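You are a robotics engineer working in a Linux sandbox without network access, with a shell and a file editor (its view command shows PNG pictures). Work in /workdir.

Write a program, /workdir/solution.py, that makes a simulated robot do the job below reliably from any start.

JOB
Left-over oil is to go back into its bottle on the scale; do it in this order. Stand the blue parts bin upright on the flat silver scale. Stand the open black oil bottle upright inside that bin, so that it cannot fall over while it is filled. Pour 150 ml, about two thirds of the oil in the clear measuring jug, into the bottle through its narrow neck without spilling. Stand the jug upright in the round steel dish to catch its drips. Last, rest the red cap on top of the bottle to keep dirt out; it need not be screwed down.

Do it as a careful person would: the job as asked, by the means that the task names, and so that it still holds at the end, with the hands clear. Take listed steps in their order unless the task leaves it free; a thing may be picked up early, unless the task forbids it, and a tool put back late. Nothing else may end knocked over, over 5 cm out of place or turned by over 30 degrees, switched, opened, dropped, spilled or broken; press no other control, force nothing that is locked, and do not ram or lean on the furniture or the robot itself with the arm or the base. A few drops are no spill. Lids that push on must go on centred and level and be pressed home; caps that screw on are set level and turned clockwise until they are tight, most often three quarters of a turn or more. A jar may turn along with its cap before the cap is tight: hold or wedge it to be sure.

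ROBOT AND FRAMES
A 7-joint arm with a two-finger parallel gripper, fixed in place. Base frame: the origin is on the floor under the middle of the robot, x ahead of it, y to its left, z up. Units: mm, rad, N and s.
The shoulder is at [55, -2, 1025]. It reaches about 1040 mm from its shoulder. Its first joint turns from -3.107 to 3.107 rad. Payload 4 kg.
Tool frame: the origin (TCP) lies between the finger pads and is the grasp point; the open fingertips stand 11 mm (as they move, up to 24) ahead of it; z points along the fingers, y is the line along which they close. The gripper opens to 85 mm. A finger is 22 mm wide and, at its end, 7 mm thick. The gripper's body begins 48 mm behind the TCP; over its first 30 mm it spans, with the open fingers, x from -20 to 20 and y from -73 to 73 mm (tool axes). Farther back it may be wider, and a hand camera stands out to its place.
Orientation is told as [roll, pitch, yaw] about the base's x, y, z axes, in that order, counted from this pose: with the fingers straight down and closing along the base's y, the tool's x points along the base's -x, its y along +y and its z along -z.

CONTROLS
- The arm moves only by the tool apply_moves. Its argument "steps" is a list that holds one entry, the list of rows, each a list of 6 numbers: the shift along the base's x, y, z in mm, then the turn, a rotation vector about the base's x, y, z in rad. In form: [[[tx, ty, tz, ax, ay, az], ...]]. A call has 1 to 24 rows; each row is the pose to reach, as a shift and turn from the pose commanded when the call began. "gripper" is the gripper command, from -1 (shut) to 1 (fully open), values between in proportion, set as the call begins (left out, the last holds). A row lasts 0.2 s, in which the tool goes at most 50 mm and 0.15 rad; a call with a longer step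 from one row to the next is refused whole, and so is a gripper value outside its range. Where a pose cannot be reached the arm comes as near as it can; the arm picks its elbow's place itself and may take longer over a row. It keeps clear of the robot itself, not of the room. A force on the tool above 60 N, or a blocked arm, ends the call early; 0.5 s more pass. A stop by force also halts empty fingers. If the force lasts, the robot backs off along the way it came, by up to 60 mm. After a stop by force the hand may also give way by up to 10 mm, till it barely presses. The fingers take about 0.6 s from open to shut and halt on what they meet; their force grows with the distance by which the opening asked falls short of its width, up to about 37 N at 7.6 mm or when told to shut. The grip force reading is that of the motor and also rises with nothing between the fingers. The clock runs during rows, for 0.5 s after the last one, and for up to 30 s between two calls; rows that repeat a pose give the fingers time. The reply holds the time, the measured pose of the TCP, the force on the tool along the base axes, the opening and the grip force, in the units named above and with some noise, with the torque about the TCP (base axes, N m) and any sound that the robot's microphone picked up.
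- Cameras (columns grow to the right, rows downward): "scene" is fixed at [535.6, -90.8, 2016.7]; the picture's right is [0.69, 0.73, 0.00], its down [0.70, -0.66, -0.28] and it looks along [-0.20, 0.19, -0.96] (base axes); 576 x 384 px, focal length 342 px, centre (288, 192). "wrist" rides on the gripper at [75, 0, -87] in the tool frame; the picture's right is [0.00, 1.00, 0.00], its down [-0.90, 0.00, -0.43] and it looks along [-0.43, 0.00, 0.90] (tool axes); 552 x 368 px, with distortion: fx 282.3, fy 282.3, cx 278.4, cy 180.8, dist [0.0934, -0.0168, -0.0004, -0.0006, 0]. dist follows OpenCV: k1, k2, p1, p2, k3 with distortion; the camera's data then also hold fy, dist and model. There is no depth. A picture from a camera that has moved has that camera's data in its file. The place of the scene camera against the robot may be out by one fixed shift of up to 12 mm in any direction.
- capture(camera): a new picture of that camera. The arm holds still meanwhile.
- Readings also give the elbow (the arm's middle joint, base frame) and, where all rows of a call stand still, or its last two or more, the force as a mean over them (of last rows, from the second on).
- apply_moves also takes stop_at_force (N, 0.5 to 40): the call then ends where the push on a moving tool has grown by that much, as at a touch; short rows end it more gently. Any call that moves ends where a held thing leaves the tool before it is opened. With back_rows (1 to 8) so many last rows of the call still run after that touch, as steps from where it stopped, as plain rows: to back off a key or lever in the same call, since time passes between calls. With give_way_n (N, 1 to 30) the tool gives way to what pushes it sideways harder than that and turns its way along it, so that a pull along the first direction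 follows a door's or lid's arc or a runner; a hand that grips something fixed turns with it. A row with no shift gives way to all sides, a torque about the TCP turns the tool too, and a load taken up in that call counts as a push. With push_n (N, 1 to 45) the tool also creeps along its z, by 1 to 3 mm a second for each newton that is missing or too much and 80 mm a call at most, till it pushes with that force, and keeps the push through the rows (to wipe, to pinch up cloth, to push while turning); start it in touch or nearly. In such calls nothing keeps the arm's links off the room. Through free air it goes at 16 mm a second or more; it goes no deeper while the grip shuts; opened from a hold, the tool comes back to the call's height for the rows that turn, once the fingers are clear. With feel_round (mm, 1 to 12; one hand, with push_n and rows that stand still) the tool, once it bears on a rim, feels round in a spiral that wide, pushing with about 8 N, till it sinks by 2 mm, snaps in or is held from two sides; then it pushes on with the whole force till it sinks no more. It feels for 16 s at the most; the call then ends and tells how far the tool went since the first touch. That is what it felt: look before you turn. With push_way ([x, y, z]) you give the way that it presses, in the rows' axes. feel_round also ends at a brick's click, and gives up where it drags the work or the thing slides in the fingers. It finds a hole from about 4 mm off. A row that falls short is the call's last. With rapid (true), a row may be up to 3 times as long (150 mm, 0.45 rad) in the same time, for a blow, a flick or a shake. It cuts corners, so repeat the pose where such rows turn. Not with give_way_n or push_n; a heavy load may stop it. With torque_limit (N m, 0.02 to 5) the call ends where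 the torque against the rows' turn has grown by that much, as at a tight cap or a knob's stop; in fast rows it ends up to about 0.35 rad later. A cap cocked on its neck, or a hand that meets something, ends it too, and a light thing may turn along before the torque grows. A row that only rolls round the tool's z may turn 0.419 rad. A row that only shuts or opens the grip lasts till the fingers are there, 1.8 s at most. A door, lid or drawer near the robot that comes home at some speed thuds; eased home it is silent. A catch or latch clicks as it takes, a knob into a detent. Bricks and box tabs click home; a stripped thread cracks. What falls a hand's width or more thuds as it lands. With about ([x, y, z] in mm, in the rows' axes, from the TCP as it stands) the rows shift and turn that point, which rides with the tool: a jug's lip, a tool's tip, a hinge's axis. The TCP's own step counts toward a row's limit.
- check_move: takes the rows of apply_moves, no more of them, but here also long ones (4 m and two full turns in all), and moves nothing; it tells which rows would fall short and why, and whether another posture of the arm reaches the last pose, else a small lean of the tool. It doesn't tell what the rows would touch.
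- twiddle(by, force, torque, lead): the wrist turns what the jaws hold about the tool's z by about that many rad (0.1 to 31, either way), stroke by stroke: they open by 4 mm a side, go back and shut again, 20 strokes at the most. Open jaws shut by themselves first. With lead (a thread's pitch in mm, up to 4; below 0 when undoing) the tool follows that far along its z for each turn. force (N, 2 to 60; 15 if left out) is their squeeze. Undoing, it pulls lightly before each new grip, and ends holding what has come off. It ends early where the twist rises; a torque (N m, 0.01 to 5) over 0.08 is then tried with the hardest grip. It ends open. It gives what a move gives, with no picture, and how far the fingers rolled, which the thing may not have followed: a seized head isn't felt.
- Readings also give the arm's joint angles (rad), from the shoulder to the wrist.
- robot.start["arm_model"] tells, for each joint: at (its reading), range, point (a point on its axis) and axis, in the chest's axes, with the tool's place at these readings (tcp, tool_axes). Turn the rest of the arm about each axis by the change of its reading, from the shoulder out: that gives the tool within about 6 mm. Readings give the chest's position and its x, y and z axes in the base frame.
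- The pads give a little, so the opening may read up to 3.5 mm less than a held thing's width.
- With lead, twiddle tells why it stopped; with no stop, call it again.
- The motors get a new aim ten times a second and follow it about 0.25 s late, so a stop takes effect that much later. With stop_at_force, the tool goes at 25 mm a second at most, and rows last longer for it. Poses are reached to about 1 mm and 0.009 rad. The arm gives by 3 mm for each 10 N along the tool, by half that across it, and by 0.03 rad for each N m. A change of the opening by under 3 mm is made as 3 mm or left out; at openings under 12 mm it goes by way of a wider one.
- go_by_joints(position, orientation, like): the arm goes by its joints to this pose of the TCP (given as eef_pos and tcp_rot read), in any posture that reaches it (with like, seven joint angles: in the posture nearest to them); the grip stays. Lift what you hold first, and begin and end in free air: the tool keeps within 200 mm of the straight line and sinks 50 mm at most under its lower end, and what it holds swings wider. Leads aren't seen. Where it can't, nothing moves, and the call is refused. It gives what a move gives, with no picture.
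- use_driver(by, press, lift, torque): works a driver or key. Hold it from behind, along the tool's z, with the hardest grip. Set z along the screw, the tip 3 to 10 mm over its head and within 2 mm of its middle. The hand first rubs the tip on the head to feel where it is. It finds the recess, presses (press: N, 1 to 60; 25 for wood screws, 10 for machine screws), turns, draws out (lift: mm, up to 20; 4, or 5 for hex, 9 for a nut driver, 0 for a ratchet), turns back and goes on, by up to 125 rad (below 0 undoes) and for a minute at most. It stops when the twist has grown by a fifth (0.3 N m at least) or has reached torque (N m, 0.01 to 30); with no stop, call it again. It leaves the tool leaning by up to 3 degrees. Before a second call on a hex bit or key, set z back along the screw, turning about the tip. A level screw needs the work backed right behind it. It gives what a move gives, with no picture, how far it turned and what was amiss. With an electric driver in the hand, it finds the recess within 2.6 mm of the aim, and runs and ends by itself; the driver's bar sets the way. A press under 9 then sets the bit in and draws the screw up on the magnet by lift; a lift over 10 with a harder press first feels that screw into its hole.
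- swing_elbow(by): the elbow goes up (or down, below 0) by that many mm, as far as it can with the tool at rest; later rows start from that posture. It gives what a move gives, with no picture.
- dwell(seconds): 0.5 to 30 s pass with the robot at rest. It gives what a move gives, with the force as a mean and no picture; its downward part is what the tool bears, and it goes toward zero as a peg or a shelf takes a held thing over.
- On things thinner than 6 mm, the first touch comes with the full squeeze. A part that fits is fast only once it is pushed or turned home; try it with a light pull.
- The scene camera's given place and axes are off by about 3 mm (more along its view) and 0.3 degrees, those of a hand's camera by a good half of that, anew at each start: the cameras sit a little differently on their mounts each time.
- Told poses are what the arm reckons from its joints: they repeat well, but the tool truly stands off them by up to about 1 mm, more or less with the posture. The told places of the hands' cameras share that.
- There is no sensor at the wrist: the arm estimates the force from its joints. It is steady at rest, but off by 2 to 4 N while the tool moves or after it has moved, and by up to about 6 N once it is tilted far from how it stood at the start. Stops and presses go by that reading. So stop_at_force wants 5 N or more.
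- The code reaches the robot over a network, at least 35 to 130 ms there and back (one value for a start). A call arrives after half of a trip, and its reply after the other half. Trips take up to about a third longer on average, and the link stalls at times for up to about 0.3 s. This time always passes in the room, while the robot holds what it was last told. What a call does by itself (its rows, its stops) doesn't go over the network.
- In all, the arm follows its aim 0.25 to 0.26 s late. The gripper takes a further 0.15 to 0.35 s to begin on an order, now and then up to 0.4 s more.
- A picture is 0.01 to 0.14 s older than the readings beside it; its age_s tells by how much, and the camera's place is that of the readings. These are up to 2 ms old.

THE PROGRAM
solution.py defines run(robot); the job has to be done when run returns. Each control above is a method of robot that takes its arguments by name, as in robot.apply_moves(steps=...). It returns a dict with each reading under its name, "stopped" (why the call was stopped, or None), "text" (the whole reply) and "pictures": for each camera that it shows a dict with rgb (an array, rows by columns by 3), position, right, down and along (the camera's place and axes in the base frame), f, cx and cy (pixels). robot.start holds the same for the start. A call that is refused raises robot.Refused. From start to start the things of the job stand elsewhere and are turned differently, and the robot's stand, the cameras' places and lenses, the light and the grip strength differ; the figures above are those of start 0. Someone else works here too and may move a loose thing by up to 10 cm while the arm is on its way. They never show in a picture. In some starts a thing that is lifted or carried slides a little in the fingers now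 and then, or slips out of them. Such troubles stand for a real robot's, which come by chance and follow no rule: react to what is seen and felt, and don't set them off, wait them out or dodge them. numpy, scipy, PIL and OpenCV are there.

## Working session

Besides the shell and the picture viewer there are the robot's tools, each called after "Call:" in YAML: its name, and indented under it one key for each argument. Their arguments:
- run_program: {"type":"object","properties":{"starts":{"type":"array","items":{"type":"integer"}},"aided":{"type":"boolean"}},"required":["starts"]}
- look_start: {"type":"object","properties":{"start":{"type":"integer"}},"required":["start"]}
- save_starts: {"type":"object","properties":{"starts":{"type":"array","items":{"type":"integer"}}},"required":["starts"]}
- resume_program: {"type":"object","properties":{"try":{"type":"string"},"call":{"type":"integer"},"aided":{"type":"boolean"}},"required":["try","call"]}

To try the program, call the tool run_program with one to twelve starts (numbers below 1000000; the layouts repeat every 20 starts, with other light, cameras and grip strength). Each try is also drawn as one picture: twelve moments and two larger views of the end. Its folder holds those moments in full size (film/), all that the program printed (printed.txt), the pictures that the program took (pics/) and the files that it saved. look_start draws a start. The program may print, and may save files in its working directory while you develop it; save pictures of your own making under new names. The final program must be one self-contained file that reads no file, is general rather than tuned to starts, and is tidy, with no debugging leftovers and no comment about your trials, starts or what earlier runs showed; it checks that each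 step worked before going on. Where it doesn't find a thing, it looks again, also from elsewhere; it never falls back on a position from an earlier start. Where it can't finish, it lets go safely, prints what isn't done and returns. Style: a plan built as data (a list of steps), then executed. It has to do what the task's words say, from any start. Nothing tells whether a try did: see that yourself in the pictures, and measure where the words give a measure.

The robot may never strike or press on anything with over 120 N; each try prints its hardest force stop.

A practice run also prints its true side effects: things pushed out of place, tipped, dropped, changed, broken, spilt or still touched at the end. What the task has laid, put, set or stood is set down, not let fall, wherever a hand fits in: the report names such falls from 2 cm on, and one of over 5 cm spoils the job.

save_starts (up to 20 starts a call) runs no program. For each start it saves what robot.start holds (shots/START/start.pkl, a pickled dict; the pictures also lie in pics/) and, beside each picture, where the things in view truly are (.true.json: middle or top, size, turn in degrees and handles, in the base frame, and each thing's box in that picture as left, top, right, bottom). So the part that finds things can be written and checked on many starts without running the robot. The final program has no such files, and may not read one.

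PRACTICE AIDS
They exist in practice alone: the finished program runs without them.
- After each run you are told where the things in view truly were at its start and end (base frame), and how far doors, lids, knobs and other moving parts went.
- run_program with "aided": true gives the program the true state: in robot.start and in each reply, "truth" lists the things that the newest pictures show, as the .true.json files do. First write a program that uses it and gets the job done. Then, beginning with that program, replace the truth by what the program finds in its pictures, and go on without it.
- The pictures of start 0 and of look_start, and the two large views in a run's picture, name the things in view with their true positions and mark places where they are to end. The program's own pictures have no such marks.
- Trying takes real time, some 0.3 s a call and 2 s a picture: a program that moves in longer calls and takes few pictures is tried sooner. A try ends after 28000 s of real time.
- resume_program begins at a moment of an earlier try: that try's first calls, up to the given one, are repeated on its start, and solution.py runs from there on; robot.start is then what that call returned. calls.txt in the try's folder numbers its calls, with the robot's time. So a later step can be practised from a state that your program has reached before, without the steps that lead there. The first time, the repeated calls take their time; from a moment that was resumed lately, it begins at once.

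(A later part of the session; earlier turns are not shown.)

```bash
cd /workdir && sed -n 420,800p solution.py
```

```text
        rests=[(standing(x, 30, 18, way * math.pi / 2), abs(x) / 4) for way in (1, -1) for x in (0, -10, 10)],
        leeway=22),
    "bottle": Handling(
        grips=[(grip_on(Z * (212 + 5 * math.sin(lean)), heading, lean), 3 * lean + abs(math.sin(heading)))
               for heading in all_round(8) for lean in (0, 0.3, 0.6, 0.9)],
        standoffs=(90,), opening=80, squeeze=0, thickness=(29, 43), target="bin",
        rests=[(standing(0, 0, 4, way * math.pi / 2), 0) for way in (1, -1)],
        leeway=40),
    "jug": Handling(
        grips=[(grip_on(BAR, side * math.pi / 2, lean), 8 * (lean - 1.05))
               for side in (1, -1) for lean in (1.05, 1.22)],
        standoffs=(190, 75), opening=26, squeeze=0, thickness=(6.5, 14), target="dish",
        rests=[(standing(0, 0, 14, yaw), 0) for yaw in all_round(18)],
        leeway=16, sag=0.04),
    "cap": Handling(
        grips=[(grip_on(11 * Z, heading, lean + quarters, ahead), 4 * abs(lean)) for heading in all_round(8)
               for lean, ahead in ((0, 15), (0.3, 16), (-0.3, 16), (0.95, 21)) for quarters in all_round(4)],
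        standoffs=(190, 70), opening=72, squeeze=34, thickness=(35, 44), target="bottle",
        rests=[(standing(0, 0, 207.6, yaw), 0) for yaw in all_round(8)],
        leeway=7, snug=True,
        stances=tuple(standing(0, 0, 0, yaw) @ stance for yaw in all_round(8)
                      for stance in [pose(), UPSIDE_DOWN, *(ON_SIDE @ standing(0, 0, 0, a) for a in all_round(8))])),
}
BENEATH = {"bin": ("scale",), "bottle": ("bin", "scale"), "jug": ("dish",), "cap": ("bottle", "bin", "scale")}
LIFT, HOVER = 40, 45
UPRIGHT = math.cos(math.radians(4.5))

# Where a snug thing is tried, nearest first: a honeycomb of shifts 1.4 mm apart.
HONEYCOMB = sorted((1.4 * np.array([a + b / 2, b * 0.866, 0]) for a in range(-3, 4) for b in range(-3, 4)),
                   key=np.linalg.norm)[:31]


# ---------------------------------------------------------------- pouring

OIL_DENSITY = 0.91
OIL_TO_POUR, OIL_MARGIN = 150 * OIL_DENSITY, 7
AFTERFLOW = 6.5     # oil that comes when a tilt is merely repeated
DRY_TILT, FIRST_TILT = math.radians(55), math.radians(69)
SLIDE_LIMIT = 20

# Oil (g) that the jug still holds when it is tilted by so many degrees.
TILTS, OIL_HELD = np.radians([56, 60, 64, 68, 72, 76, 80, 84, 88]), np.array([345, 268, 202, 147, 101, 63, 33, 14, 4])


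def pouring_pose(mouth, yaw, tilt):
    """The jug tilted with its lip just over the mouth; nearer upright it is drawn up and back to stay clear."""
    away = max(0.0, 1 - tilt / DRY_TILT)
    axes = turn(Z, yaw) @ turn(Y, -tilt)
    lip = mouth + turn(Z, yaw) @ (3 + 43 * away, 0, 14 + 171 * away ** 1.3)
    return pose(lip - axes @ LIP, axes)


def jug_over(mouth, yaw, height):
    """The jug upright, with its foot at some height over the mouth."""
    return standing(*(mouth + Z * height), yaw) @ pose(-25 * X)


def ramp(start, end, rate):
    """Tilts, one a row, that lead from one to another at a rate in rad/s."""
    return np.linspace(start, end, math.ceil(abs(end - start) / rate / 0.2) + 2)[1:]


def tilt_that_leaves(oil):
    return np.interp(oil, OIL_HELD[::-1], TILTS[::-1])


def next_portion(stock, poured):
    """A tilt at which no oil comes yet, the tilt to go on to, and the oil that this should pour.

    The first portion is a cautious one. It shows how much oil there is, so that the next can make up the rest."""
    lack = OIL_TO_POUR - poured
    if stock is None:
        return DRY_TILT, FIRST_TILT, lack - 0.6 * OIL_TO_POUR
    left = stock - poured
    return tilt_that_leaves(left) - 0.06, tilt_that_leaves(left - 1.12 * lack + AFTERFLOW), lack


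# ---------------------------------------------------------------- pictures

class Picture:
    """A camera's picture, split into channels that hardly depend on brightness and colour cast."""

    def __init__(self, data, hiding=()):
        self.eye = np.array(data["position"], float)
        self.axes = np.array([data["right"], data["down"], data["along"]], float)
        self.focal = np.array([data["f"], data.get("fy", data["f"])])
        self.centre = np.array([data["cx"], data["cy"]]) - 0.5
        self.lens = data.get("dist", (0, 0, 0, 0, 0))
        self.rgb = np.asarray(data["rgb"], np.float32)
        red, green, blue = np.moveaxis(np.log(cv2.GaussianBlur(self.rgb, (0, 0), 0.6) + 15), 2, 0)
        self.channels = {"light": (red + green + blue) / 3, "warm light": red, "cold light": blue, "blue": blue - red,
                         "red": red - green, "yellow": green - blue, "green": green - (red + blue) / 2}
        self.open = np.ones(red.shape, np.float32)
        self.open[:2] = self.open[-2:] = self.open[:, :2] = self.open[:, -2:] = 0
        for corners in hiding:
            cv2.fillConvexPoly(self.open, cv2.convexHull(np.round(self.project(corners)).astype(np.int32)), 0)
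        self.blurred = {}

    def project(self, points):
        local = (points - self.eye) @ self.axes.T
        x, y = np.moveaxis(local[..., :2] / np.maximum(local[..., 2:], 5), -1, 0)
        k1, k2, p1, p2, k3 = self.lens
        r2 = np.minimum(x * x + y * y, 2.5)
        gain = 1 + r2 * (k1 + r2 * (k2 + r2 * k3))
        bent = [x * gain + 2 * p1 * x * y + p2 * (r2 + 2 * x * x), y * gain + p1 * (r2 + 2 * y * y) + 2 * p2 * x * y]
        return np.stack(bent, -1) * self.focal + self.centre

    def zoom(self, point):
        """Pixels to the mm at a point."""
        return self.focal[0] / max((point - self.eye) @ self.axes[2], 40)

    def grain(self, point, size=0.8):
        """The blur, in pixels, that suits details of a size in mm at a point."""
        return max(0.75, round(4 * size * self.zoom(point)) / 4)

    @staticmethod
    def sample(image, pixels):
        flat = pixels.astype(np.float32).reshape(-1, pixels.shape[-2], 2)
        return cv2.remap(image, flat, None, cv2.INTER_LINEAR).reshape(pixels.shape[:-1] + image.shape[2:])

    def channel(self, name, blur):
        if (name, blur) not in self.blurred:
            self.blurred[name, blur] = cv2.GaussianBlur(self.channels[name], (0, 0), blur)
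        return self.blurred[name, blur]

    def normals(self, T, stroke):
        """Where a stroke of a thing at pose T lies in the picture, and the way outwards from it."""
        pixels = self.project(placed(T, stroke.points))
        along = unit(self.project(placed(T, stroke.points + stroke.tangents)) - pixels + 1e-9)
        return pixels, np.stack([-along[:, 1], along[:, 0]], 1)

    def contrast(self, cue, pixels, normals, blur):
        """How clearly the picture shows a cue at these places; about 1 or more where it is plain."""
        image, reach = self.channel(cue.channel, blur), (blur + 0.8) * normals
        inside, outside = self.sample(image, pixels - reach), self.sample(image, pixels + reach)
        if cue.kind == "line":
            return (self.sample(image, pixels) - (inside + outside) / 2 - 0.3 * np.abs(inside - outside)) / cue.size
        return np.abs(inside - outside) / cue.size if cue.kind == "edge" else (inside - outside) / cue.size

    def sharpness(self, cue, pixels, normals, blur):
        """From 0 to 1, how far a cue is plain, peaks at these very places, and runs along the contour."""
        here, before, beyond = (np.maximum(self.contrast(cue, pixels + step * (blur + 2) * normals, normals, blur), 0)
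                                for step in (0, -1, 1))
        askew = np.abs(self.contrast(cue, pixels, normals[:, ::-1] * (1, -1), blur))
        return np.tanh(1.5 * here) * np.clip(1.5 - (np.maximum(before, beyond) + 1.8 * askew) / (here + 1e-6), 0, 1)


# ---------------------------------------------------------------- how the things look

@dataclass(frozen=True)
class Cue:
    """A "step" of this size from outside to inside, an "edge" either way, or a thin "line"."""
    channel: str
    size: float
    kind: str = "step"


@dataclass
class Stroke:
    """Points along a contour in a thing's frame; seen from the camera, its inside lies to the left."""
    cue: Cue
    points: np.ndarray
    tangents: np.ndarray
    weight: float = 1.0
    exact: bool = True


def closed(line):
    return np.vstack([line, line[:1]])


def loop(cue, corners, count, steps=None, **more):
    points = spaced(closed(corners), 3 * count, steps)
    return Stroke(cue, points[1::3], unit(points[2::3] - points[::3]), **more)


def ring(radius, z, x=0.0):
    return rounded(radius, radius, radius, z, 48, x)


def block(*ranges):
    return np.stack(np.meshgrid(*ranges), -1).reshape(-1, len(ranges)).astype(float)


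def silhouette(cue, parts, eye, count, **more):
    """The outline of a union of convex parts, as seen from `eye`."""
    along = unit(np.vstack(parts).mean(0) - eye)
    right = unit(np.cross(along, (0.3, 0.9, 0.1)))
    axes = np.array([right, np.cross(along, right), along])

    def flat(points):
        local = (points - eye) @ axes.T
        return 1000 * local[:, :2] / np.maximum(local[:, 2:], 5)

    rims = [part[cv2.convexHull(flat(part).astype(np.float32), clockwise=True, returnPoints=False)[:, 0]]
            for part in parts]
    steps = [steps_along(closed(flat(rim))) for rim in rims]
    points, tangents = [], []
    for i, rim in enumerate(rims):
        outline = loop(cue, rim, math.ceil(count * sum(steps[i]) / max(map(sum, steps))), steps[i])
        free = np.ones(len(outline.points), bool)
        for other in rims[:i] + rims[i + 1:]:
            corners = flat(other)
            sides, to = unit(np.roll(corners, -1, 0) - corners), flat(outline.points)[:, None] - corners
            free &= (sides[:, 0] * to[..., 1] - sides[:, 1] * to[..., 0]).max(1) > -0.5
        points.append(outline.points[free])
        tangents.append(outline.tangents[free])
    return Stroke(cue, np.vstack(points), np.vstack(tangents), **more)


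BIN_WALLS = [np.vstack([block((64 * side, 75 * side), (-113.5, 113.5), 0),
                        block((64 * side, 74.5 * side), (-117, 117), 124.5)]) for side in (-1, 1)]
BIN_WALLS += [np.vstack([block((-75, 75), 113.5, 0), block((-74.5, 74.5), (112, 117), 124.5)]),
              np.vstack([block((-75, 75), (-113.5, 113.5), 0), block((-74, 74), (-117, 114), 67)])]
BOTTLE_BODY = np.vstack([rounded(*section, 48) for section in
                         [(51, 24, 16, 0), (54, 26, 18, 8), (55.5, 28.5, 19, 141), (55.5, 25.5, 19, 157),
                          (38, 22.5, 18, 175), (22, 19, 18, 190)]])
BOTTLE_NECK = np.vstack([ring(17, 188), ring(17, 210)])
CAP_SHELL = np.vstack([ring(20.3, 0), ring(20.3, 19), ring(18.3, 22)])
JUG_HANDLE = [np.vstack([block(58, (-10, 10), (127, 139)), block(89, (-10, 10), (125, 134)),
                         block(98, (-10, 10), 122.5)]),
              np.vstack([block((90.5, 99), (-10, 10), 122.5), block((88, 95.5), (-6, 6), 36)])]


def jug_rim():
    angle = all_round(120)
    radius = 59.3 + 11.2 * np.exp(-((angle - math.pi) / 0.3) ** 2)
    return np.stack([radius * np.cos(angle), radius * np.sin(angle), np.full(120, 145.0)], 1)


def bin_strokes(eye):
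    return [silhouette(Cue("blue", 0.35), BIN_WALLS, eye, 70)]


def scale_strokes(eye):
    display, button = rounded(30, 12, 0.1, 18, 40, 1) + (0, -86, 0), ring(9, 21, 56) + (0, -86, 0)
    return [loop(Cue("light", 0.3), rounded(84, 108.6, 14, 18, 120), 70),
            loop(Cue("green", 0.05), display, 14, weight=0.2, exact=False),
            loop(Cue("light", -0.4), button, 8, weight=0.2)]


def bottle_strokes(eye):
    return [silhouette(Cue("cold light", -0.3), [BOTTLE_BODY, BOTTLE_NECK], eye, 60),
            loop(Cue("cold light", -0.2), ring(16.5, 210), 36, weight=0.6)]


def jug_strokes(eye):
    oil = np.vstack([ring(47, 3), ring(48.3, 31)])
    return [loop(Cue("light", 0.03, "line"), jug_rim(), 120),
            silhouette(Cue("light", 0.08, "edge"), JUG_HANDLE, eye, 30, weight=0.3, exact=False),
            silhouette(Cue("yellow", 0.2), [oil], eye, 40, weight=0.7, exact=False)]


def dish_strokes(eye):
    return [loop(Cue("light", 0.25), ring(75.5, 41), 60),
            loop(Cue("light", 0.15, "edge"), ring(63, 14), 40, weight=0.4)]


def cap_strokes(eye):
    return [silhouette(Cue("red", 0.3), [CAP_SHELL], eye, 48)]


@dataclass(frozen=True)
class Looks:
    strokes: Callable     # the contours for an eye at a given place in the thing's frame
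    patch: Cue            # the patch of colour by which it is spotted, with its radius and height
    radius: float
    height: float
    detail: float         # the size of what a first, coarse search has to make out
    period: float         # the turn after which it looks the same; 0 for a round thing
    sure: float           # the match from which a fit is believed
    slack: float = 0.025  # the share by which its distance may seem to be off


LOOKS = {
    "bin": Looks(bin_strokes, Cue("blue", 0.35), 100, 100, 4, 2 * math.pi, 0.42),
    "scale": Looks(scale_strokes, Cue("light", 0.4), 95, 18, 4, 2 * math.pi, 0.55),
    "bottle": Looks(bottle_strokes, Cue("warm light", -0.8), 42, 130, 2, math.pi, 0.38),
    "jug": Looks(jug_strokes, Cue("yellow", 0.4), 48, 25, 1.2, 2 * math.pi, 0.22),
    "dish": Looks(dish_strokes, Cue("light", 0.4), 70, 20, 2, 0, 0.3),
    "cap": Looks(cap_strokes, Cue("red", 0.3), 21, 15, 2, 0, 0.45, slack=0.07),
}


def strokes_of(name, T, picture):
    return [s for s in LOOKS[name].strokes(placed(inverse(T), picture.eye)) if len(s.points)]


# ---------------------------------------------------------------- fitting shapes to pictures

class Fit(NamedTuple):
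    match: float
    pose: np.ndarray


def match_of(fit):
    return fit.match


def grid(spread, step, first=X, second=Y):
    """Shifts that fill a disc."""
    line = np.arange(-(spread // step), spread // step + 1) * step
    a, b = np.meshgrid(line, line)
    inside = np.hypot(a, b) <= spread
    return np.outer(a[inside], first) + np.outer(b[inside], second)


def likeness(picture, name, T, shifts, blur):
    """A rough measure of how well a thing's contours suit the picture, for each shift of pose T."""
    total = np.zeros(len(shifts))
    for stroke in strokes_of(name, T, picture):
        pixels = picture.project(placed(T, stroke.points) + shifts[:, None])
        plain = np.tanh(picture.contrast(stroke.cue, pixels, picture.normals(T, stroke)[1], blur))
        seen = picture.sample(picture.open, pixels)
        total += stroke.weight * (seen * plain + (1 - seen) * 0.15).mean(1)
    return total


def match(picture, name, T):
    """From 0 to 1, how much of a thing's contours shows exactly where pose T puts it."""
    shown = open_share = weight = 0.0
    for stroke in strokes_of(name, T, picture):
        pixels, normals = picture.normals(T, stroke)
        seen = picture.sample(picture.open, pixels)
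        sharp = picture.sharpness(stroke.cue, pixels, normals, picture.grain(placed(T, stroke.points[0])))
        shown += stroke.weight * (seen * sharp).mean()
        open_share += stroke.weight * seen.mean()
        weight += stroke.weight
    return shown / max((open_share + weight / 2) / 1.5, 0.6 * weight)


def refine(picture, name, T, freedoms):
    """Draws a thing's contours onto the edges near them. `freedoms` are small moves of the pose, of about 1 mm."""
    for reach in (4, 4, 3, 2, 2):
        rows, misses = [], []
        for stroke in strokes_of(name, T, picture):
            pixels, normals = picture.normals(T, stroke)
            blur = picture.grain(placed(T, stroke.points[0]))
            across = np.arange(-reach, reach + 0.1, 0.25)
            probes = pixels + max(1, blur) * across[:, None, None] * normals
            seen = picture.sample(picture.open, probes).min(0) > 0.9
            plain = picture.contrast(stroke.cue, probes, normals, blur) * seen
            peak = (plain * np.exp(-0.5 * (across / reach) ** 2)[:, None]).argmax(0)
            near = np.maximum(plain - 0.6 * plain[peak, np.arange(len(peak))], 0)
            near = near * (abs(across[:, None] - across[peak]) < 1.6)
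            miss = across @ near / (near.sum(0) + 1e-9)
            weight = np.tanh(np.maximum(plain.max(0), 0)) * (1 if stroke.exact else 0.2) / (1 + (2 * miss / reach) ** 2)
            weight = np.sqrt(weight * stroke.weight / len(peak))
            rows.append(weight[:, None] * np.stack([((picture.project(placed(free(T, 1), stroke.points)) - pixels)
                                                     * normals).sum(1) for free in freedoms], 1))
            misses.append(weight * miss * max(1, blur))
        J = np.vstack(rows)
        amounts = np.linalg.solve(J.T @ J + 1e-3 * np.eye(len(freedoms)), J.T @ np.concatenate(misses))
        for free, amount in zip(freedoms, amounts):
            T = free(T, amount)
    return T


def sliding(way):
    return lambda T, amount: shifted(T, amount * way)


def turning(axis):
    return lambda T, amount: turned_about(T[:3, 3], turn(axis, amount / 70)) @ T


def settle(picture, name, T):
    """The fit of a standing thing at about pose T. Its distance is left free, as the camera's place is not exact."""
    sight = top_of(name, T) - picture.eye
    freedoms = [sliding(X), sliding(Y), sliding(unit(sight) / 2)] + [turning(Z)] * bool(LOOKS[name].period)
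    fitted = refine(picture, name, T, freedoms)
    sunk = sight * (fitted[2, 3] - T[2, 3]) / sight[2]
    off_level = np.linalg.norm(sunk) / (6 + LOOKS[name].slack * np.linalg.norm(sight))
    return Fit(match(picture, name, fitted) / (1 + off_level ** 4), shifted(fitted, -sunk))


def leaning(picture, name, T):
    """The best fit of a thing that leans, as on an edge, with its top about where pose T puts it."""
    top = top_of(name, T)
    blur, shifts = picture.grain(top, LOOKS[name].detail), grid(40, 2)
    poses = [turned_about(top, turn(turn(Z, way) @ X, angle)) @ shifted(T, 50 * angle * Z)
```

```bash
cd /workdir && sed -n 800,1200p solution.py
```

```text
    poses = [turned_about(top, turn(turn(Z, way) @ X, angle)) @ shifted(T, 50 * angle * Z)
             for way in all_round(12) for angle in (0.1, 0.2, 0.3)]
    scores = np.array([likeness(picture, name, S, shifts, blur) for S in poses])
    freedoms = [free(axis) for free in (sliding, turning) for axis in (X, Y, Z)]
    starts = [shifted(poses[i], shifts[scores[i].argmax()]) for i in np.argsort(-scores.max(1))[:3]]
    fits = [refine(picture, name, refine(picture, name, S, freedoms), freedoms) for S in starts]
    return max((Fit(match(picture, name, S), S) for S in fits), key=match_of)


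def locate(picture, name, start, spread):
    """The best fit of a standing thing, turned any way, within a distance of `start`."""
    looks = LOOKS[name]
    top = top_of(name, start)
    blur = picture.grain(top, looks.detail)
    shifts = grid(spread, 1.5 * max(blur, 1) / picture.zoom(top))
    poses = [start @ standing(0, 0, 0, yaw) for yaw in np.arange(0, looks.period + 0.01, 0.08)]
    scores = np.array([likeness(picture, name, T, shifts, blur) for T in poses])
    best = scores.max(1)
    peaks = sorted(np.flatnonzero(best == ndimage.maximum_filter(best, 5, mode="wrap")), key=lambda i: -best[i])
    fits = [settle(picture, name, shifted(poses[i], shifts[scores[i].argmax()])) for i in peaks[:3]]
    return max(fits, key=match_of)


def spots(picture, name, centre, spread, count):
    """Places on the level of `centre` where a patch of a thing's colour and size shows, the plainest first."""
    looks = LOOKS[name]
    line = np.arange(-spread - 2 * looks.radius, spread + 2 * looks.radius, looks.radius / 5)
    places = centre + line[:, None, None] * X + line[:, None] * Y
    pixels = picture.project(places + looks.height * Z)
    seen, channel = picture.sample(picture.open, pixels), picture.channel(looks.patch.channel, 1.0)
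    values = np.tanh((picture.sample(channel, pixels) - np.median(channel[picture.open > 0])) / looks.patch.size) * seen
    patch = ndimage.gaussian_filter(values, 2.5) - 0.8 * ndimage.gaussian_filter(values, 7)
    peaks = (patch == ndimage.maximum_filter(patch, 7)) & (patch > 0.05)
    peaks &= np.linalg.norm(places - centre, axis=-1) < spread
    return places[peaks][np.argsort(-patch[peaks])[:count]]


def finger_blocks(tool, opening):
    """Convex pieces that cover the gripper as the wrist camera sees it."""
    half = opening / 2
    tip = 25 - 13 * (opening / 85) ** 2
    pieces = [block((-22, 22), (-66, 66), (-75, -47))]
    for side in (-1, 1):
        pieces += [block((-12, 12), (side * (half - 1), side * (half + 9)), (tip - 40, tip + 1)),
                   block((-14, 14), (side * (half + 4), side * (half + 18)), (tip - 62, tip - 28)),
                   np.vstack([block((-20, 20), (side * (half + 6), side * (half + 27)), tip - 47),
                              block((-20, 20), (side * 12, side * 66), -68)])]
    return [placed(tool, piece) for piece in pieces]


def arm_blocks(model, joints):
    """Convex pieces that cover the arm as the scene camera sees it."""
    at, _, points, _ = model.forward(joints[None])
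    places = [points[0, 0] - 100 * Z, points[0, 1], points[0, 3], points[0, 5], at[0]]
    ball = np.vstack([ring(62, 0), ring(40, 50), ring(40, -50)])
    mast = np.vstack([ring(50, 0), ring(50, 1750)]) + np.append(MAST, 0)
    return [np.vstack([a + ball, b + ball]) for a, b in zip(places, places[1:])] + [mast]


def sightings(picture, name, centre, spread, count):
    """The likeliest places for a thing within `spread` of `centre`, the best first."""
    found = [locate(picture, name, pose(place), max(8 + 0.4 * LOOKS[name].radius, 15 / picture.zoom(place)))
             for place in spots(picture, name, centre, spread, count)]
    return sorted(found, key=match_of, reverse=True)


def best_fit(picture, name, near):
    """The best place for a standing thing at or round about the pose `near`."""
    return max([locate(picture, name, near, 22), *sightings(picture, name, near[:3, 3], 220, 3)], key=match_of)


def as_it_lies(picture, name, upright, axis=0 * Z):
    """A fit, mended for a cap that has fallen: on its side, likeliest along `axis`, or upside down and hollow."""
    if name != "cap":
        return upright
    if upright.match < 0.8:
        fits = [locate(picture, name, upright.pose @ standing(0, 0, 0, yaw) @ ON_SIDE, 14) for yaw in all_round(48)]
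        lying = max(fits, key=lambda fit: fit.match + 0.1 * np.sign(fit.pose[:3, 2] @ axis))
        if lying.match > upright.match + 0.1:
            return lying
    rim, inside = (np.median(picture.sample(picture.channels["warm light"], picture.project(line)))
                   for line in placed(upright.pose, [ring(18.5, 22), ring(15, 22)]))
    return Fit(upright.match, upright.pose @ UPSIDE_DOWN) if inside < rim - 0.03 else upright


def glimpse(picture, name, centre, spread):
    """The likeliest pose of a thing that may have fallen, within `spread` of `centre`; as a list of one or none."""
    fits = [as_it_lies(picture, name, fit) for fit in sightings(picture, name, centre, spread, 7)[:3]]
    return [fit.pose for fit in sorted(fits, key=match_of) if fit.match > 0.9 * LOOKS[name].sure][-1:]


def best_stance(picture, name, near, levels):
    """The best fit of a thing that stands on one of the levels (likeliest the first), or else leans or lies."""
    axis = near[:3, 2] * fallen(near)
    fits = (as_it_lies(picture, name, best_fit(picture, name, at_height(righted(near), z)), axis) for z in levels)
    best = next(fits)
    if best.match > LOOKS[name].sure + 0.2:
        return best
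    best = max([best] + [fit for fit in fits if fit.match > 1.15 * best.match], key=match_of)
    if not LOOKS[name].period:
        return best
    tipped = max((leaning(picture, name, T) for T in (righted(near), best.pose)), key=match_of)
    return tipped if tipped.pose[2, 2] < UPRIGHT and tipped.match > best.match + 0.08 else best


# ---------------------------------------------------------------- watching the jug in the hand

# Oval sections of the jug's wall and of the upper part of its handle: middle (x, z), half width, half thickness.
WALL = np.array([(0, 40, 51.5, 51.5), (0, 135, 58.2, 58.2)])
HANDLE = np.array([(58, 131.9, 11.4, 5.4), (76, 133, 11.1, 5.6), (86, 131, 10.7, 5.7), (92.9, 125, 10.3, 5.4),
                   (95.8, 116, 10, 5)])
KNUCKLE = np.array([80.0, 0.0, 133.0])


def tube_outlines(sections, eye):
    """The two outlines of a tube with oval sections, as seen from `eye`."""
    x, z, wide, thick = spaced(sections, 25).T
    middles = np.stack([x, 0 * x, z], 1)
    across = np.cross(unit(np.gradient(middles, axis=0)), Y)
    sight = (eye - middles) @ Y / wide + 1j * ((eye - middles) * across).sum(1) / thick
    grazed = [sight / abs(sight) * np.exp(1j * side * np.arccos(1 / abs(sight))) for side in (-1, 1)]
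    return [middles + np.outer(wide * g.real, Y) + (thick * g.imag)[:, None] * across for g in grazed]


def held_contours(eye):
    """The outlines of the jug's handle, the near part of its rim and the outline of its wall, as seen from `eye`."""
    angle = np.linspace(-1.2, 1.2, 25)
    rim = np.stack([58.1 * np.cos(angle), 58.1 * np.sin(angle), np.full(25, 144.5)], 1)
    wall = max(tube_outlines(WALL, eye), key=lambda line: line[0, 0])
    return np.array([*tube_outlines(HANDLE, eye), rim, wall])


def streaks(picture):
    """How plainly, and which way, the picture is streaked at each pixel: as vectors of the doubled angle."""
    down, right = np.gradient(picture.channel("light", 0.9))
    parts = np.dstack([right ** 2 - down ** 2, 2 * right * down, right ** 2 + down ** 2])
    parts = cv2.GaussianBlur(parts, (0, 0), 1.5)
    return parts[..., :2] / (parts[..., 2:] + 0.008 ** 2) * picture.open[..., None]


def nudges(amounts):
    """Small moves of the jug in its own frame. Each is given as a shift, and a turn about the top of the handle."""
    moves = np.tile(np.eye(4), (len(amounts), 1, 1))
    moves[:, :3, :3] = Rotation.from_rotvec(amounts[:, 3:]).as_matrix()
    moves[:, :3, 3] = amounts[:, :3] + KNUCKLE - moves[:, :3, :3] @ KNUCKLE
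    return moves


def agreement(picture, field, poses):
    """For each pose of the jug, how well the streaks of the picture run along its contours."""
    contours = held_contours(placed(inverse(poses[len(poses) // 2]), picture.eye))
    pixels = picture.project(contours @ poses[:, None, :3, :3].swapaxes(2, 3) + poses[:, None, None, :3, 3])
    u, v = np.moveaxis(unit(np.gradient(pixels, axis=2)), -1, 0)
    shown = picture.sample(field, pixels.reshape(len(poses), -1, 2)).reshape(pixels.shape)
    return (shown[..., 0] * (v * v - u * u) - shown[..., 1] * 2 * u * v).mean((1, 2))


def lattice(steps, counts):
    return block(*(np.arange(-count, count + 1) * step for step, count in zip(steps, counts)))


def held_fit(picture, T, spread):
    """The best fit of the jug in the hand, as a move from pose T; `spread` is how large each amount of it may be."""
    field, steps = streaks(picture), np.array([1, 1, 1, 0.025, 0.025, 0.025])

    def ranked(amounts):
        unlikely = 0.03 * ((amounts / np.add(spread, 1e-9)) ** 2).sum(1)
        return amounts[np.argsort(unlikely - agreement(picture, field, T @ nudges(amounts)))]

    found = ranked(lattice(steps, spread // steps))[:5]
    for share in (0.5, 0.5, 0.25):
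        found = np.array([ranked(amounts + lattice(share * steps, np.sign(spread)))[0] for amounts in found])
    move = nudges(ranked(found)[:1])
    return Fit(agreement(picture, field, T @ move)[0], move[0])


class LipWatch:
    """Follows the lip of the held jug with the wrist camera, for the jug may slide or turn between the fingers."""

    def __init__(self, arm, grip):
        """The grip has just been checked by touch: what seems amiss along x and z is the camera's own offset."""
        self.arm, self.grip = arm, grip
        self.offset = self.drift = np.zeros(3)
        seen = self.shift_of(KNUCKLE, 0, (3, 5, 3, 0.055, 0, 0.055))
        if seen is not None:
            self.offset = seen * (1, 0, 1)

    def shift_of(self, point, sunk, spread):
        """How far a point of the jug seems to be from its place, sought round a lower one; None if it is not plain."""
        picture = Picture(self.arm.capture("wrist"), finger_blocks(self.arm.pose, self.arm.width))
        fit = held_fit(picture, self.arm.pose @ inverse(self.grip) @ pose(self.offset - sunk * Z), spread)
        return placed(fit.pose, point) - point - sunk * Z if fit.match > 0.38 else None

    def look(self):
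        """Gives the lip's drift as it was and as it is now. Its sideways part shows less well and counts for less."""
        before, seen = self.drift, self.shift_of(LIP, 6, (0, 5, 13, 0.055, 0, 0.055))
        self.drift = before if seen is None else seen * (0, 0.7, 1)
        return before, self.drift


# ---------------------------------------------------------------- reading the display

# Bold sans-serif signs as the path of a pen (x, y, x, y, ...), in hundredths of the type size.
SIGNS = {
    "0": (28, 5, 16, 9, 11, 23, 11, 46, 16, 60, 28, 64, 39, 59, 45, 46, 45, 24, 39, 10, 28, 5),
    "1": (12, 54, 30, 65, 30, 5, 14, 5, 45, 6),
    "2": (11, 55, 15, 61, 28, 64, 40, 60, 44, 48, 39, 38, 16, 18, 8, 6, 45, 5),
    "3": (10, 55, 17, 62, 29, 65, 40, 61, 45, 51, 37, 37, 26, 35, 39, 32, 47, 20, 41, 7, 28, 4, 15, 7, 9, 15),
    "4": (40, 3, 40, 64, 34, 63, 4, 21, 49, 19),
    "5": (43, 66, 12, 66, 12, 37, 21, 40, 31, 42, 44, 36, 48, 23, 40, 8, 28, 6, 16, 7, 10, 15),
    "6": (44, 58, 38, 62, 28, 64, 16, 58, 10, 44, 9, 25, 16, 8, 30, 3, 42, 9, 48, 23, 40, 34, 29, 38, 19, 37, 12, 27),
    "7": (9, 63, 47, 62, 33, 39, 24, 20, 21, 4),
    "8": (27, 35, 16, 40, 10, 52, 16, 62, 28, 65, 40, 62, 45, 52, 37, 38, 26, 36,
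          17, 35, 8, 19, 15, 7, 28, 4, 41, 7, 47, 20, 38, 34, 29, 37),
    "9": (11, 12, 18, 6, 28, 4, 40, 10, 45, 24, 45, 44, 40, 60, 26, 65, 14, 61, 9, 46, 14, 33, 26, 30, 38, 32, 44, 42),
    "g": (46, 38, 38, 46, 25, 49, 14, 43, 10, 28, 15, 10, 25, 5, 38, 8, 47, 17,
          48, 48, 49, 1, 43, -13, 28, -16, 14, -11),
}
PEN, DIGIT_PITCH, SPACE_PITCH = 12, 55.6, 27.8
TEXT_WIDTH = 51.0     # on the display, in mm
TYPE_SIZE = 50        # in pixels, as the text is drawn to be compared


def drawn_sign(sign, blur):
    sheet = np.zeros((104, 64), np.uint8)
    path = np.reshape(SIGNS[sign], (-1, 2)) * (1, -1) + (4, 78)
    cv2.polylines(sheet, [path], False, 255, PEN)
    sheet = cv2.GaussianBlur(sheet.astype(np.float32), (0, 0), blur)
    return cv2.resize(sheet[8:] if sign == "g" else sheet[2:86], None, fx=0.5, fy=0.5, interpolation=cv2.INTER_AREA)


def ink_on_display(picture, scale, size):
    """The dark strokes on and round the display, seen square on, for a type size in mm."""
    across, up = np.arange(-38, 38, size / TYPE_SIZE), np.arange(19, -19, -size / TYPE_SIZE)
    pixels = picture.project(placed(scale, DISPLAY + across[:, None] * X + up[:, None, None] * Y))
    grey = cv2.remap(picture.rgb.mean(2), pixels.astype(np.float32), None, cv2.INTER_CUBIC)
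    paper = cv2.morphologyEx(cv2.GaussianBlur(grey, (0, 0), 1.5), cv2.MORPH_CLOSE, np.ones((17, 17)))
    return 1 - grey / np.maximum(paper, 10)


def reading(picture, scale, digits, blur):
    """(fit, lead over the next best digit, grams) on the assumption that the display shows so many digits."""
    size = TEXT_WIDTH / (digits * DIGIT_PITCH + SPACE_PITCH + 61) * 100
    ink = ink_on_display(picture, scale, size)
    fits = {sign: cv2.dilate(cv2.matchTemplate(ink, drawn_sign(sign, blur), cv2.TM_CCOEFF_NORMED), np.ones((1, 3)))
            for sign in SIGNS}
    starts = [round(k * DIGIT_PITCH / 2) for k in range(digits)] + [round((digits * DIGIT_PITCH + SPACE_PITCH) / 2)]
    rows, columns = fits["g"].shape[0] - 3, fits["g"].shape[1] - starts[-1]
    cells = np.array([[fits[str(d)][:rows, x:x + columns] for d in range(10)] for x in starts[:-1]])
    total = cells.max(1).sum(0) + fits["g"][3:, starts[-1]:]
    row, column = np.unravel_index(total.argmax(), total.shape)
    cells = cells[..., row, column]
    ranked = np.sort(cells, 1)
    lead = (1 - ranked[:, -2]) / (1 - ranked[:, -1])
    return ranked[:, -1].min(), lead.min(), int("".join(map(str, cells.argmax(1))))


def grams_shown(picture, scale):
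    """The number on the scale's display, or None where it is not plain."""
    fit, lead, grams = max(reading(picture, scale, digits, blur) for digits in (3, 4) for blur in (2, 3.5, 5))
    return grams if fit > 0.8 and lead > 1.5 else None


# ---------------------------------------------------------------- the job

@dataclass
class Option:
    """One way to make a move: its cost so far, the tool's route, and what it stands for."""
    cost: float
    route: list
    choice: object = None


def drawn_back(T, distance):
    return T @ pose(-Z * distance)


def level_distance(A, B):
    return np.linalg.norm(A[:2, 3] - B[:2, 3])


class Job:
    def __init__(self, robot):
        self.arm = Arm(robot)
        self.things = {}                     # name: pose, as it last stood
        self.homes = {}                      # name: pose, as it last stood free on the bench
        self.held = self.grip = None         # the thing in the hand, and the tool's pose in its frame
        self.slid = 0.0                      # how far that thing has slid since it was taken
        self.way_out = []                    # leads the empty hand away from the thing it is at
        self.vain = []                       # places from which the wrist camera has just looked in vain
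        self.doubts = {}                     # name: pose at which a glance did not show that thing plainly
        self.weights = {}                    # name: what the scale showed once that thing was on it
        self.poured, self.stock = 0.0, None  # oil that has reached the scale, and all that the jug held
        self.unweighed = None                # (tilt or None if broken off, oil due) of a portion not yet weighed

    # ---- choosing moves

    def others(self, *but):
        things = {name: T for name, T in self.things.items() if name not in (*but, self.held)}
        return dict(things, robot=pose(self.arm.model.shoulder))

    def carried(self):
        return self.arm.pose @ inverse(self.grip)

    @staticmethod
    def load(name, grip):
        """The hand with a thing in it, as balls in the tool frame."""
        return np.vstack([hand_balls(HANDLING[name].thickness[1]), moved_balls(inverse(grip), skin(name))])

    def cheapest(self, options, what, any_posture=False, least=40.0):
        """The cheapest option in reach, and the posture to begin it in."""
        options = sorted((o for o in options if o.cost < 100), key=lambda o: o.cost)
        best = posture = None
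        for first in range(0, len(options), 64):
            batch = options[first:first + 64]
            if batch[0].cost + 1 > least:
                break
            strain, postures = self.arm.model.rate([o.route for o in batch], self.arm.joints, any_posture)
            costs = strain + [o.cost for o in batch]
            if costs.min() < least:
                best, least, posture = batch[costs.argmin()], costs.min(), postures[costs.argmin()]
        if best is None:
            raise NoWay(f"found no way to {what}")
        return best, posture

    def choose(self, options, what):
        """The best option. An empty hand also goes to where its route begins, in the posture that suits it."""
        if self.held:
            return self.cheapest(options, what)[0]
        self.back_out()
        for _ in range(6):
            best, posture = self.cheapest(options, what, any_posture=True)
            if self.arm.jump(best.route[0], posture):
                return best
        raise NoWay(f"the arm found no way to {what}")

    def back_out(self):
        """Draws the empty hand back from the thing it is at, and raises it into free air."""
        way, self.way_out = self.way_out, []
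        self.arm.move(*way, speed=90)
        here = self.arm.pose
        if here[2, 3] > FREE_AIR - 10:
            return
        model, options = self.arm.model, []
        for inward in (-80, 0, 80, 160):
            for lean in (0, 0.3, 0.6):
                raised = at_height(model.leaned_out(here, lean), FREE_AIR)
                route = [here, shifted(raised, -inward * model.outward(here))]
                crowded = crowding(between(*route, [0.3, 1]), hand_balls(self.arm.width), self.others())
                options.append(Option(abs(inward) / 80 + 2 * lean + min(crowded, 25), route))
        self.arm.move(self.cheapest(options, "raise the hand")[0].route[1])

    # ---- looking

    def scene_picture(self):
        return Picture(self.arm.capture("scene"), arm_blocks(self.arm.model, self.arm.joints))

    def wrist_picture(self):
        hiding = finger_blocks(self.arm.pose, self.arm.width)
        if self.held:
            hiding.append(placed(self.carried(), skin(self.held)[:, :3]))
        return Picture(self.arm.capture("wrist"), hiding)

    def viewpoints(self, point, heights):
        """Tool poses from which the wrist camera has a clear view of a point, each with its cost."""
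        if self.held:
            free_side = np.sign(self.grip[1, 2])
            aims = [(free_side * aside, down) for aside in (0.15, 0.4, 0.65) for down in (-0.35, -0.15, 0.05, 0.25)]
            holds = [(turn(Z, yaw) @ turn(Y, pitch) @ self.grip[:3, :3], abs(pitch))
                     for yaw in all_round(24) for pitch in (-0.6, -0.3, 0, 0.3, 0.6)]
        else:
            aims = [(0, -0.1)]
            holds = [(tool_axes(heading, lean), 0) for heading in all_round(12) for lean in (0.35, 0.6, 0.85)]
        for (axes, cost), aim, height in itertools.product(holds, aims, heights):
            ray = axes @ unit(np.append(aim, 1) @ CAMERA_AXES)
            if -ray[2] > 0.62:
                distance = (point[2] - BENCH - height) / ray[2]
                T = pose(point - distance * ray - axes @ CAMERA_AT, axes)
                blocking = dict(self.others(), **({self.held: T @ inverse(self.grip)} if self.held else {}))
                if gap(point - np.outer(np.arange(60, distance - 40, 20), ray), blocking).min() > 18:
                    yield T, cost + distance / 40 + 15 * (1 + ray[2]) - 8

    def view(self, point, what, heights=(390, 440), dislike=lambda T: 0):
        """Brings the wrist camera to where it sees a point; gives the way back."""
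        here, options = self.arm.pose, []
        balls = self.load(self.held, self.grip) if self.held else hand_balls(85)
        for T, cost in self.viewpoints(point, heights):
            if placed(T, balls[:, :3])[:, 2].min() < BENCH + 50:
                continue
            cost += dislike(T) + sum(max(0, 10 - np.linalg.norm(placed(T, CAMERA_AT) - eye) / 15) for eye in self.vain)
            if self.held:
                over = at_height(T, max(T[2, 3], here[2, 3]))
                options.append(Option(cost + apart(here, T)[1], [here, at_height(here, over[2, 3]), over, T]))
            else:
                options.append(Option(cost, [self.arm.model.perch(T), T]))
        options = sorted(options, key=lambda o: o.cost)[:900]
        for option in options:
            option.cost += crowding(option.route[bool(self.held):], balls, self.others())
        route = self.choose(options, f"look at {what}").route
        if not self.held and self.arm.width < 80:
            self.arm.grip(85)
```

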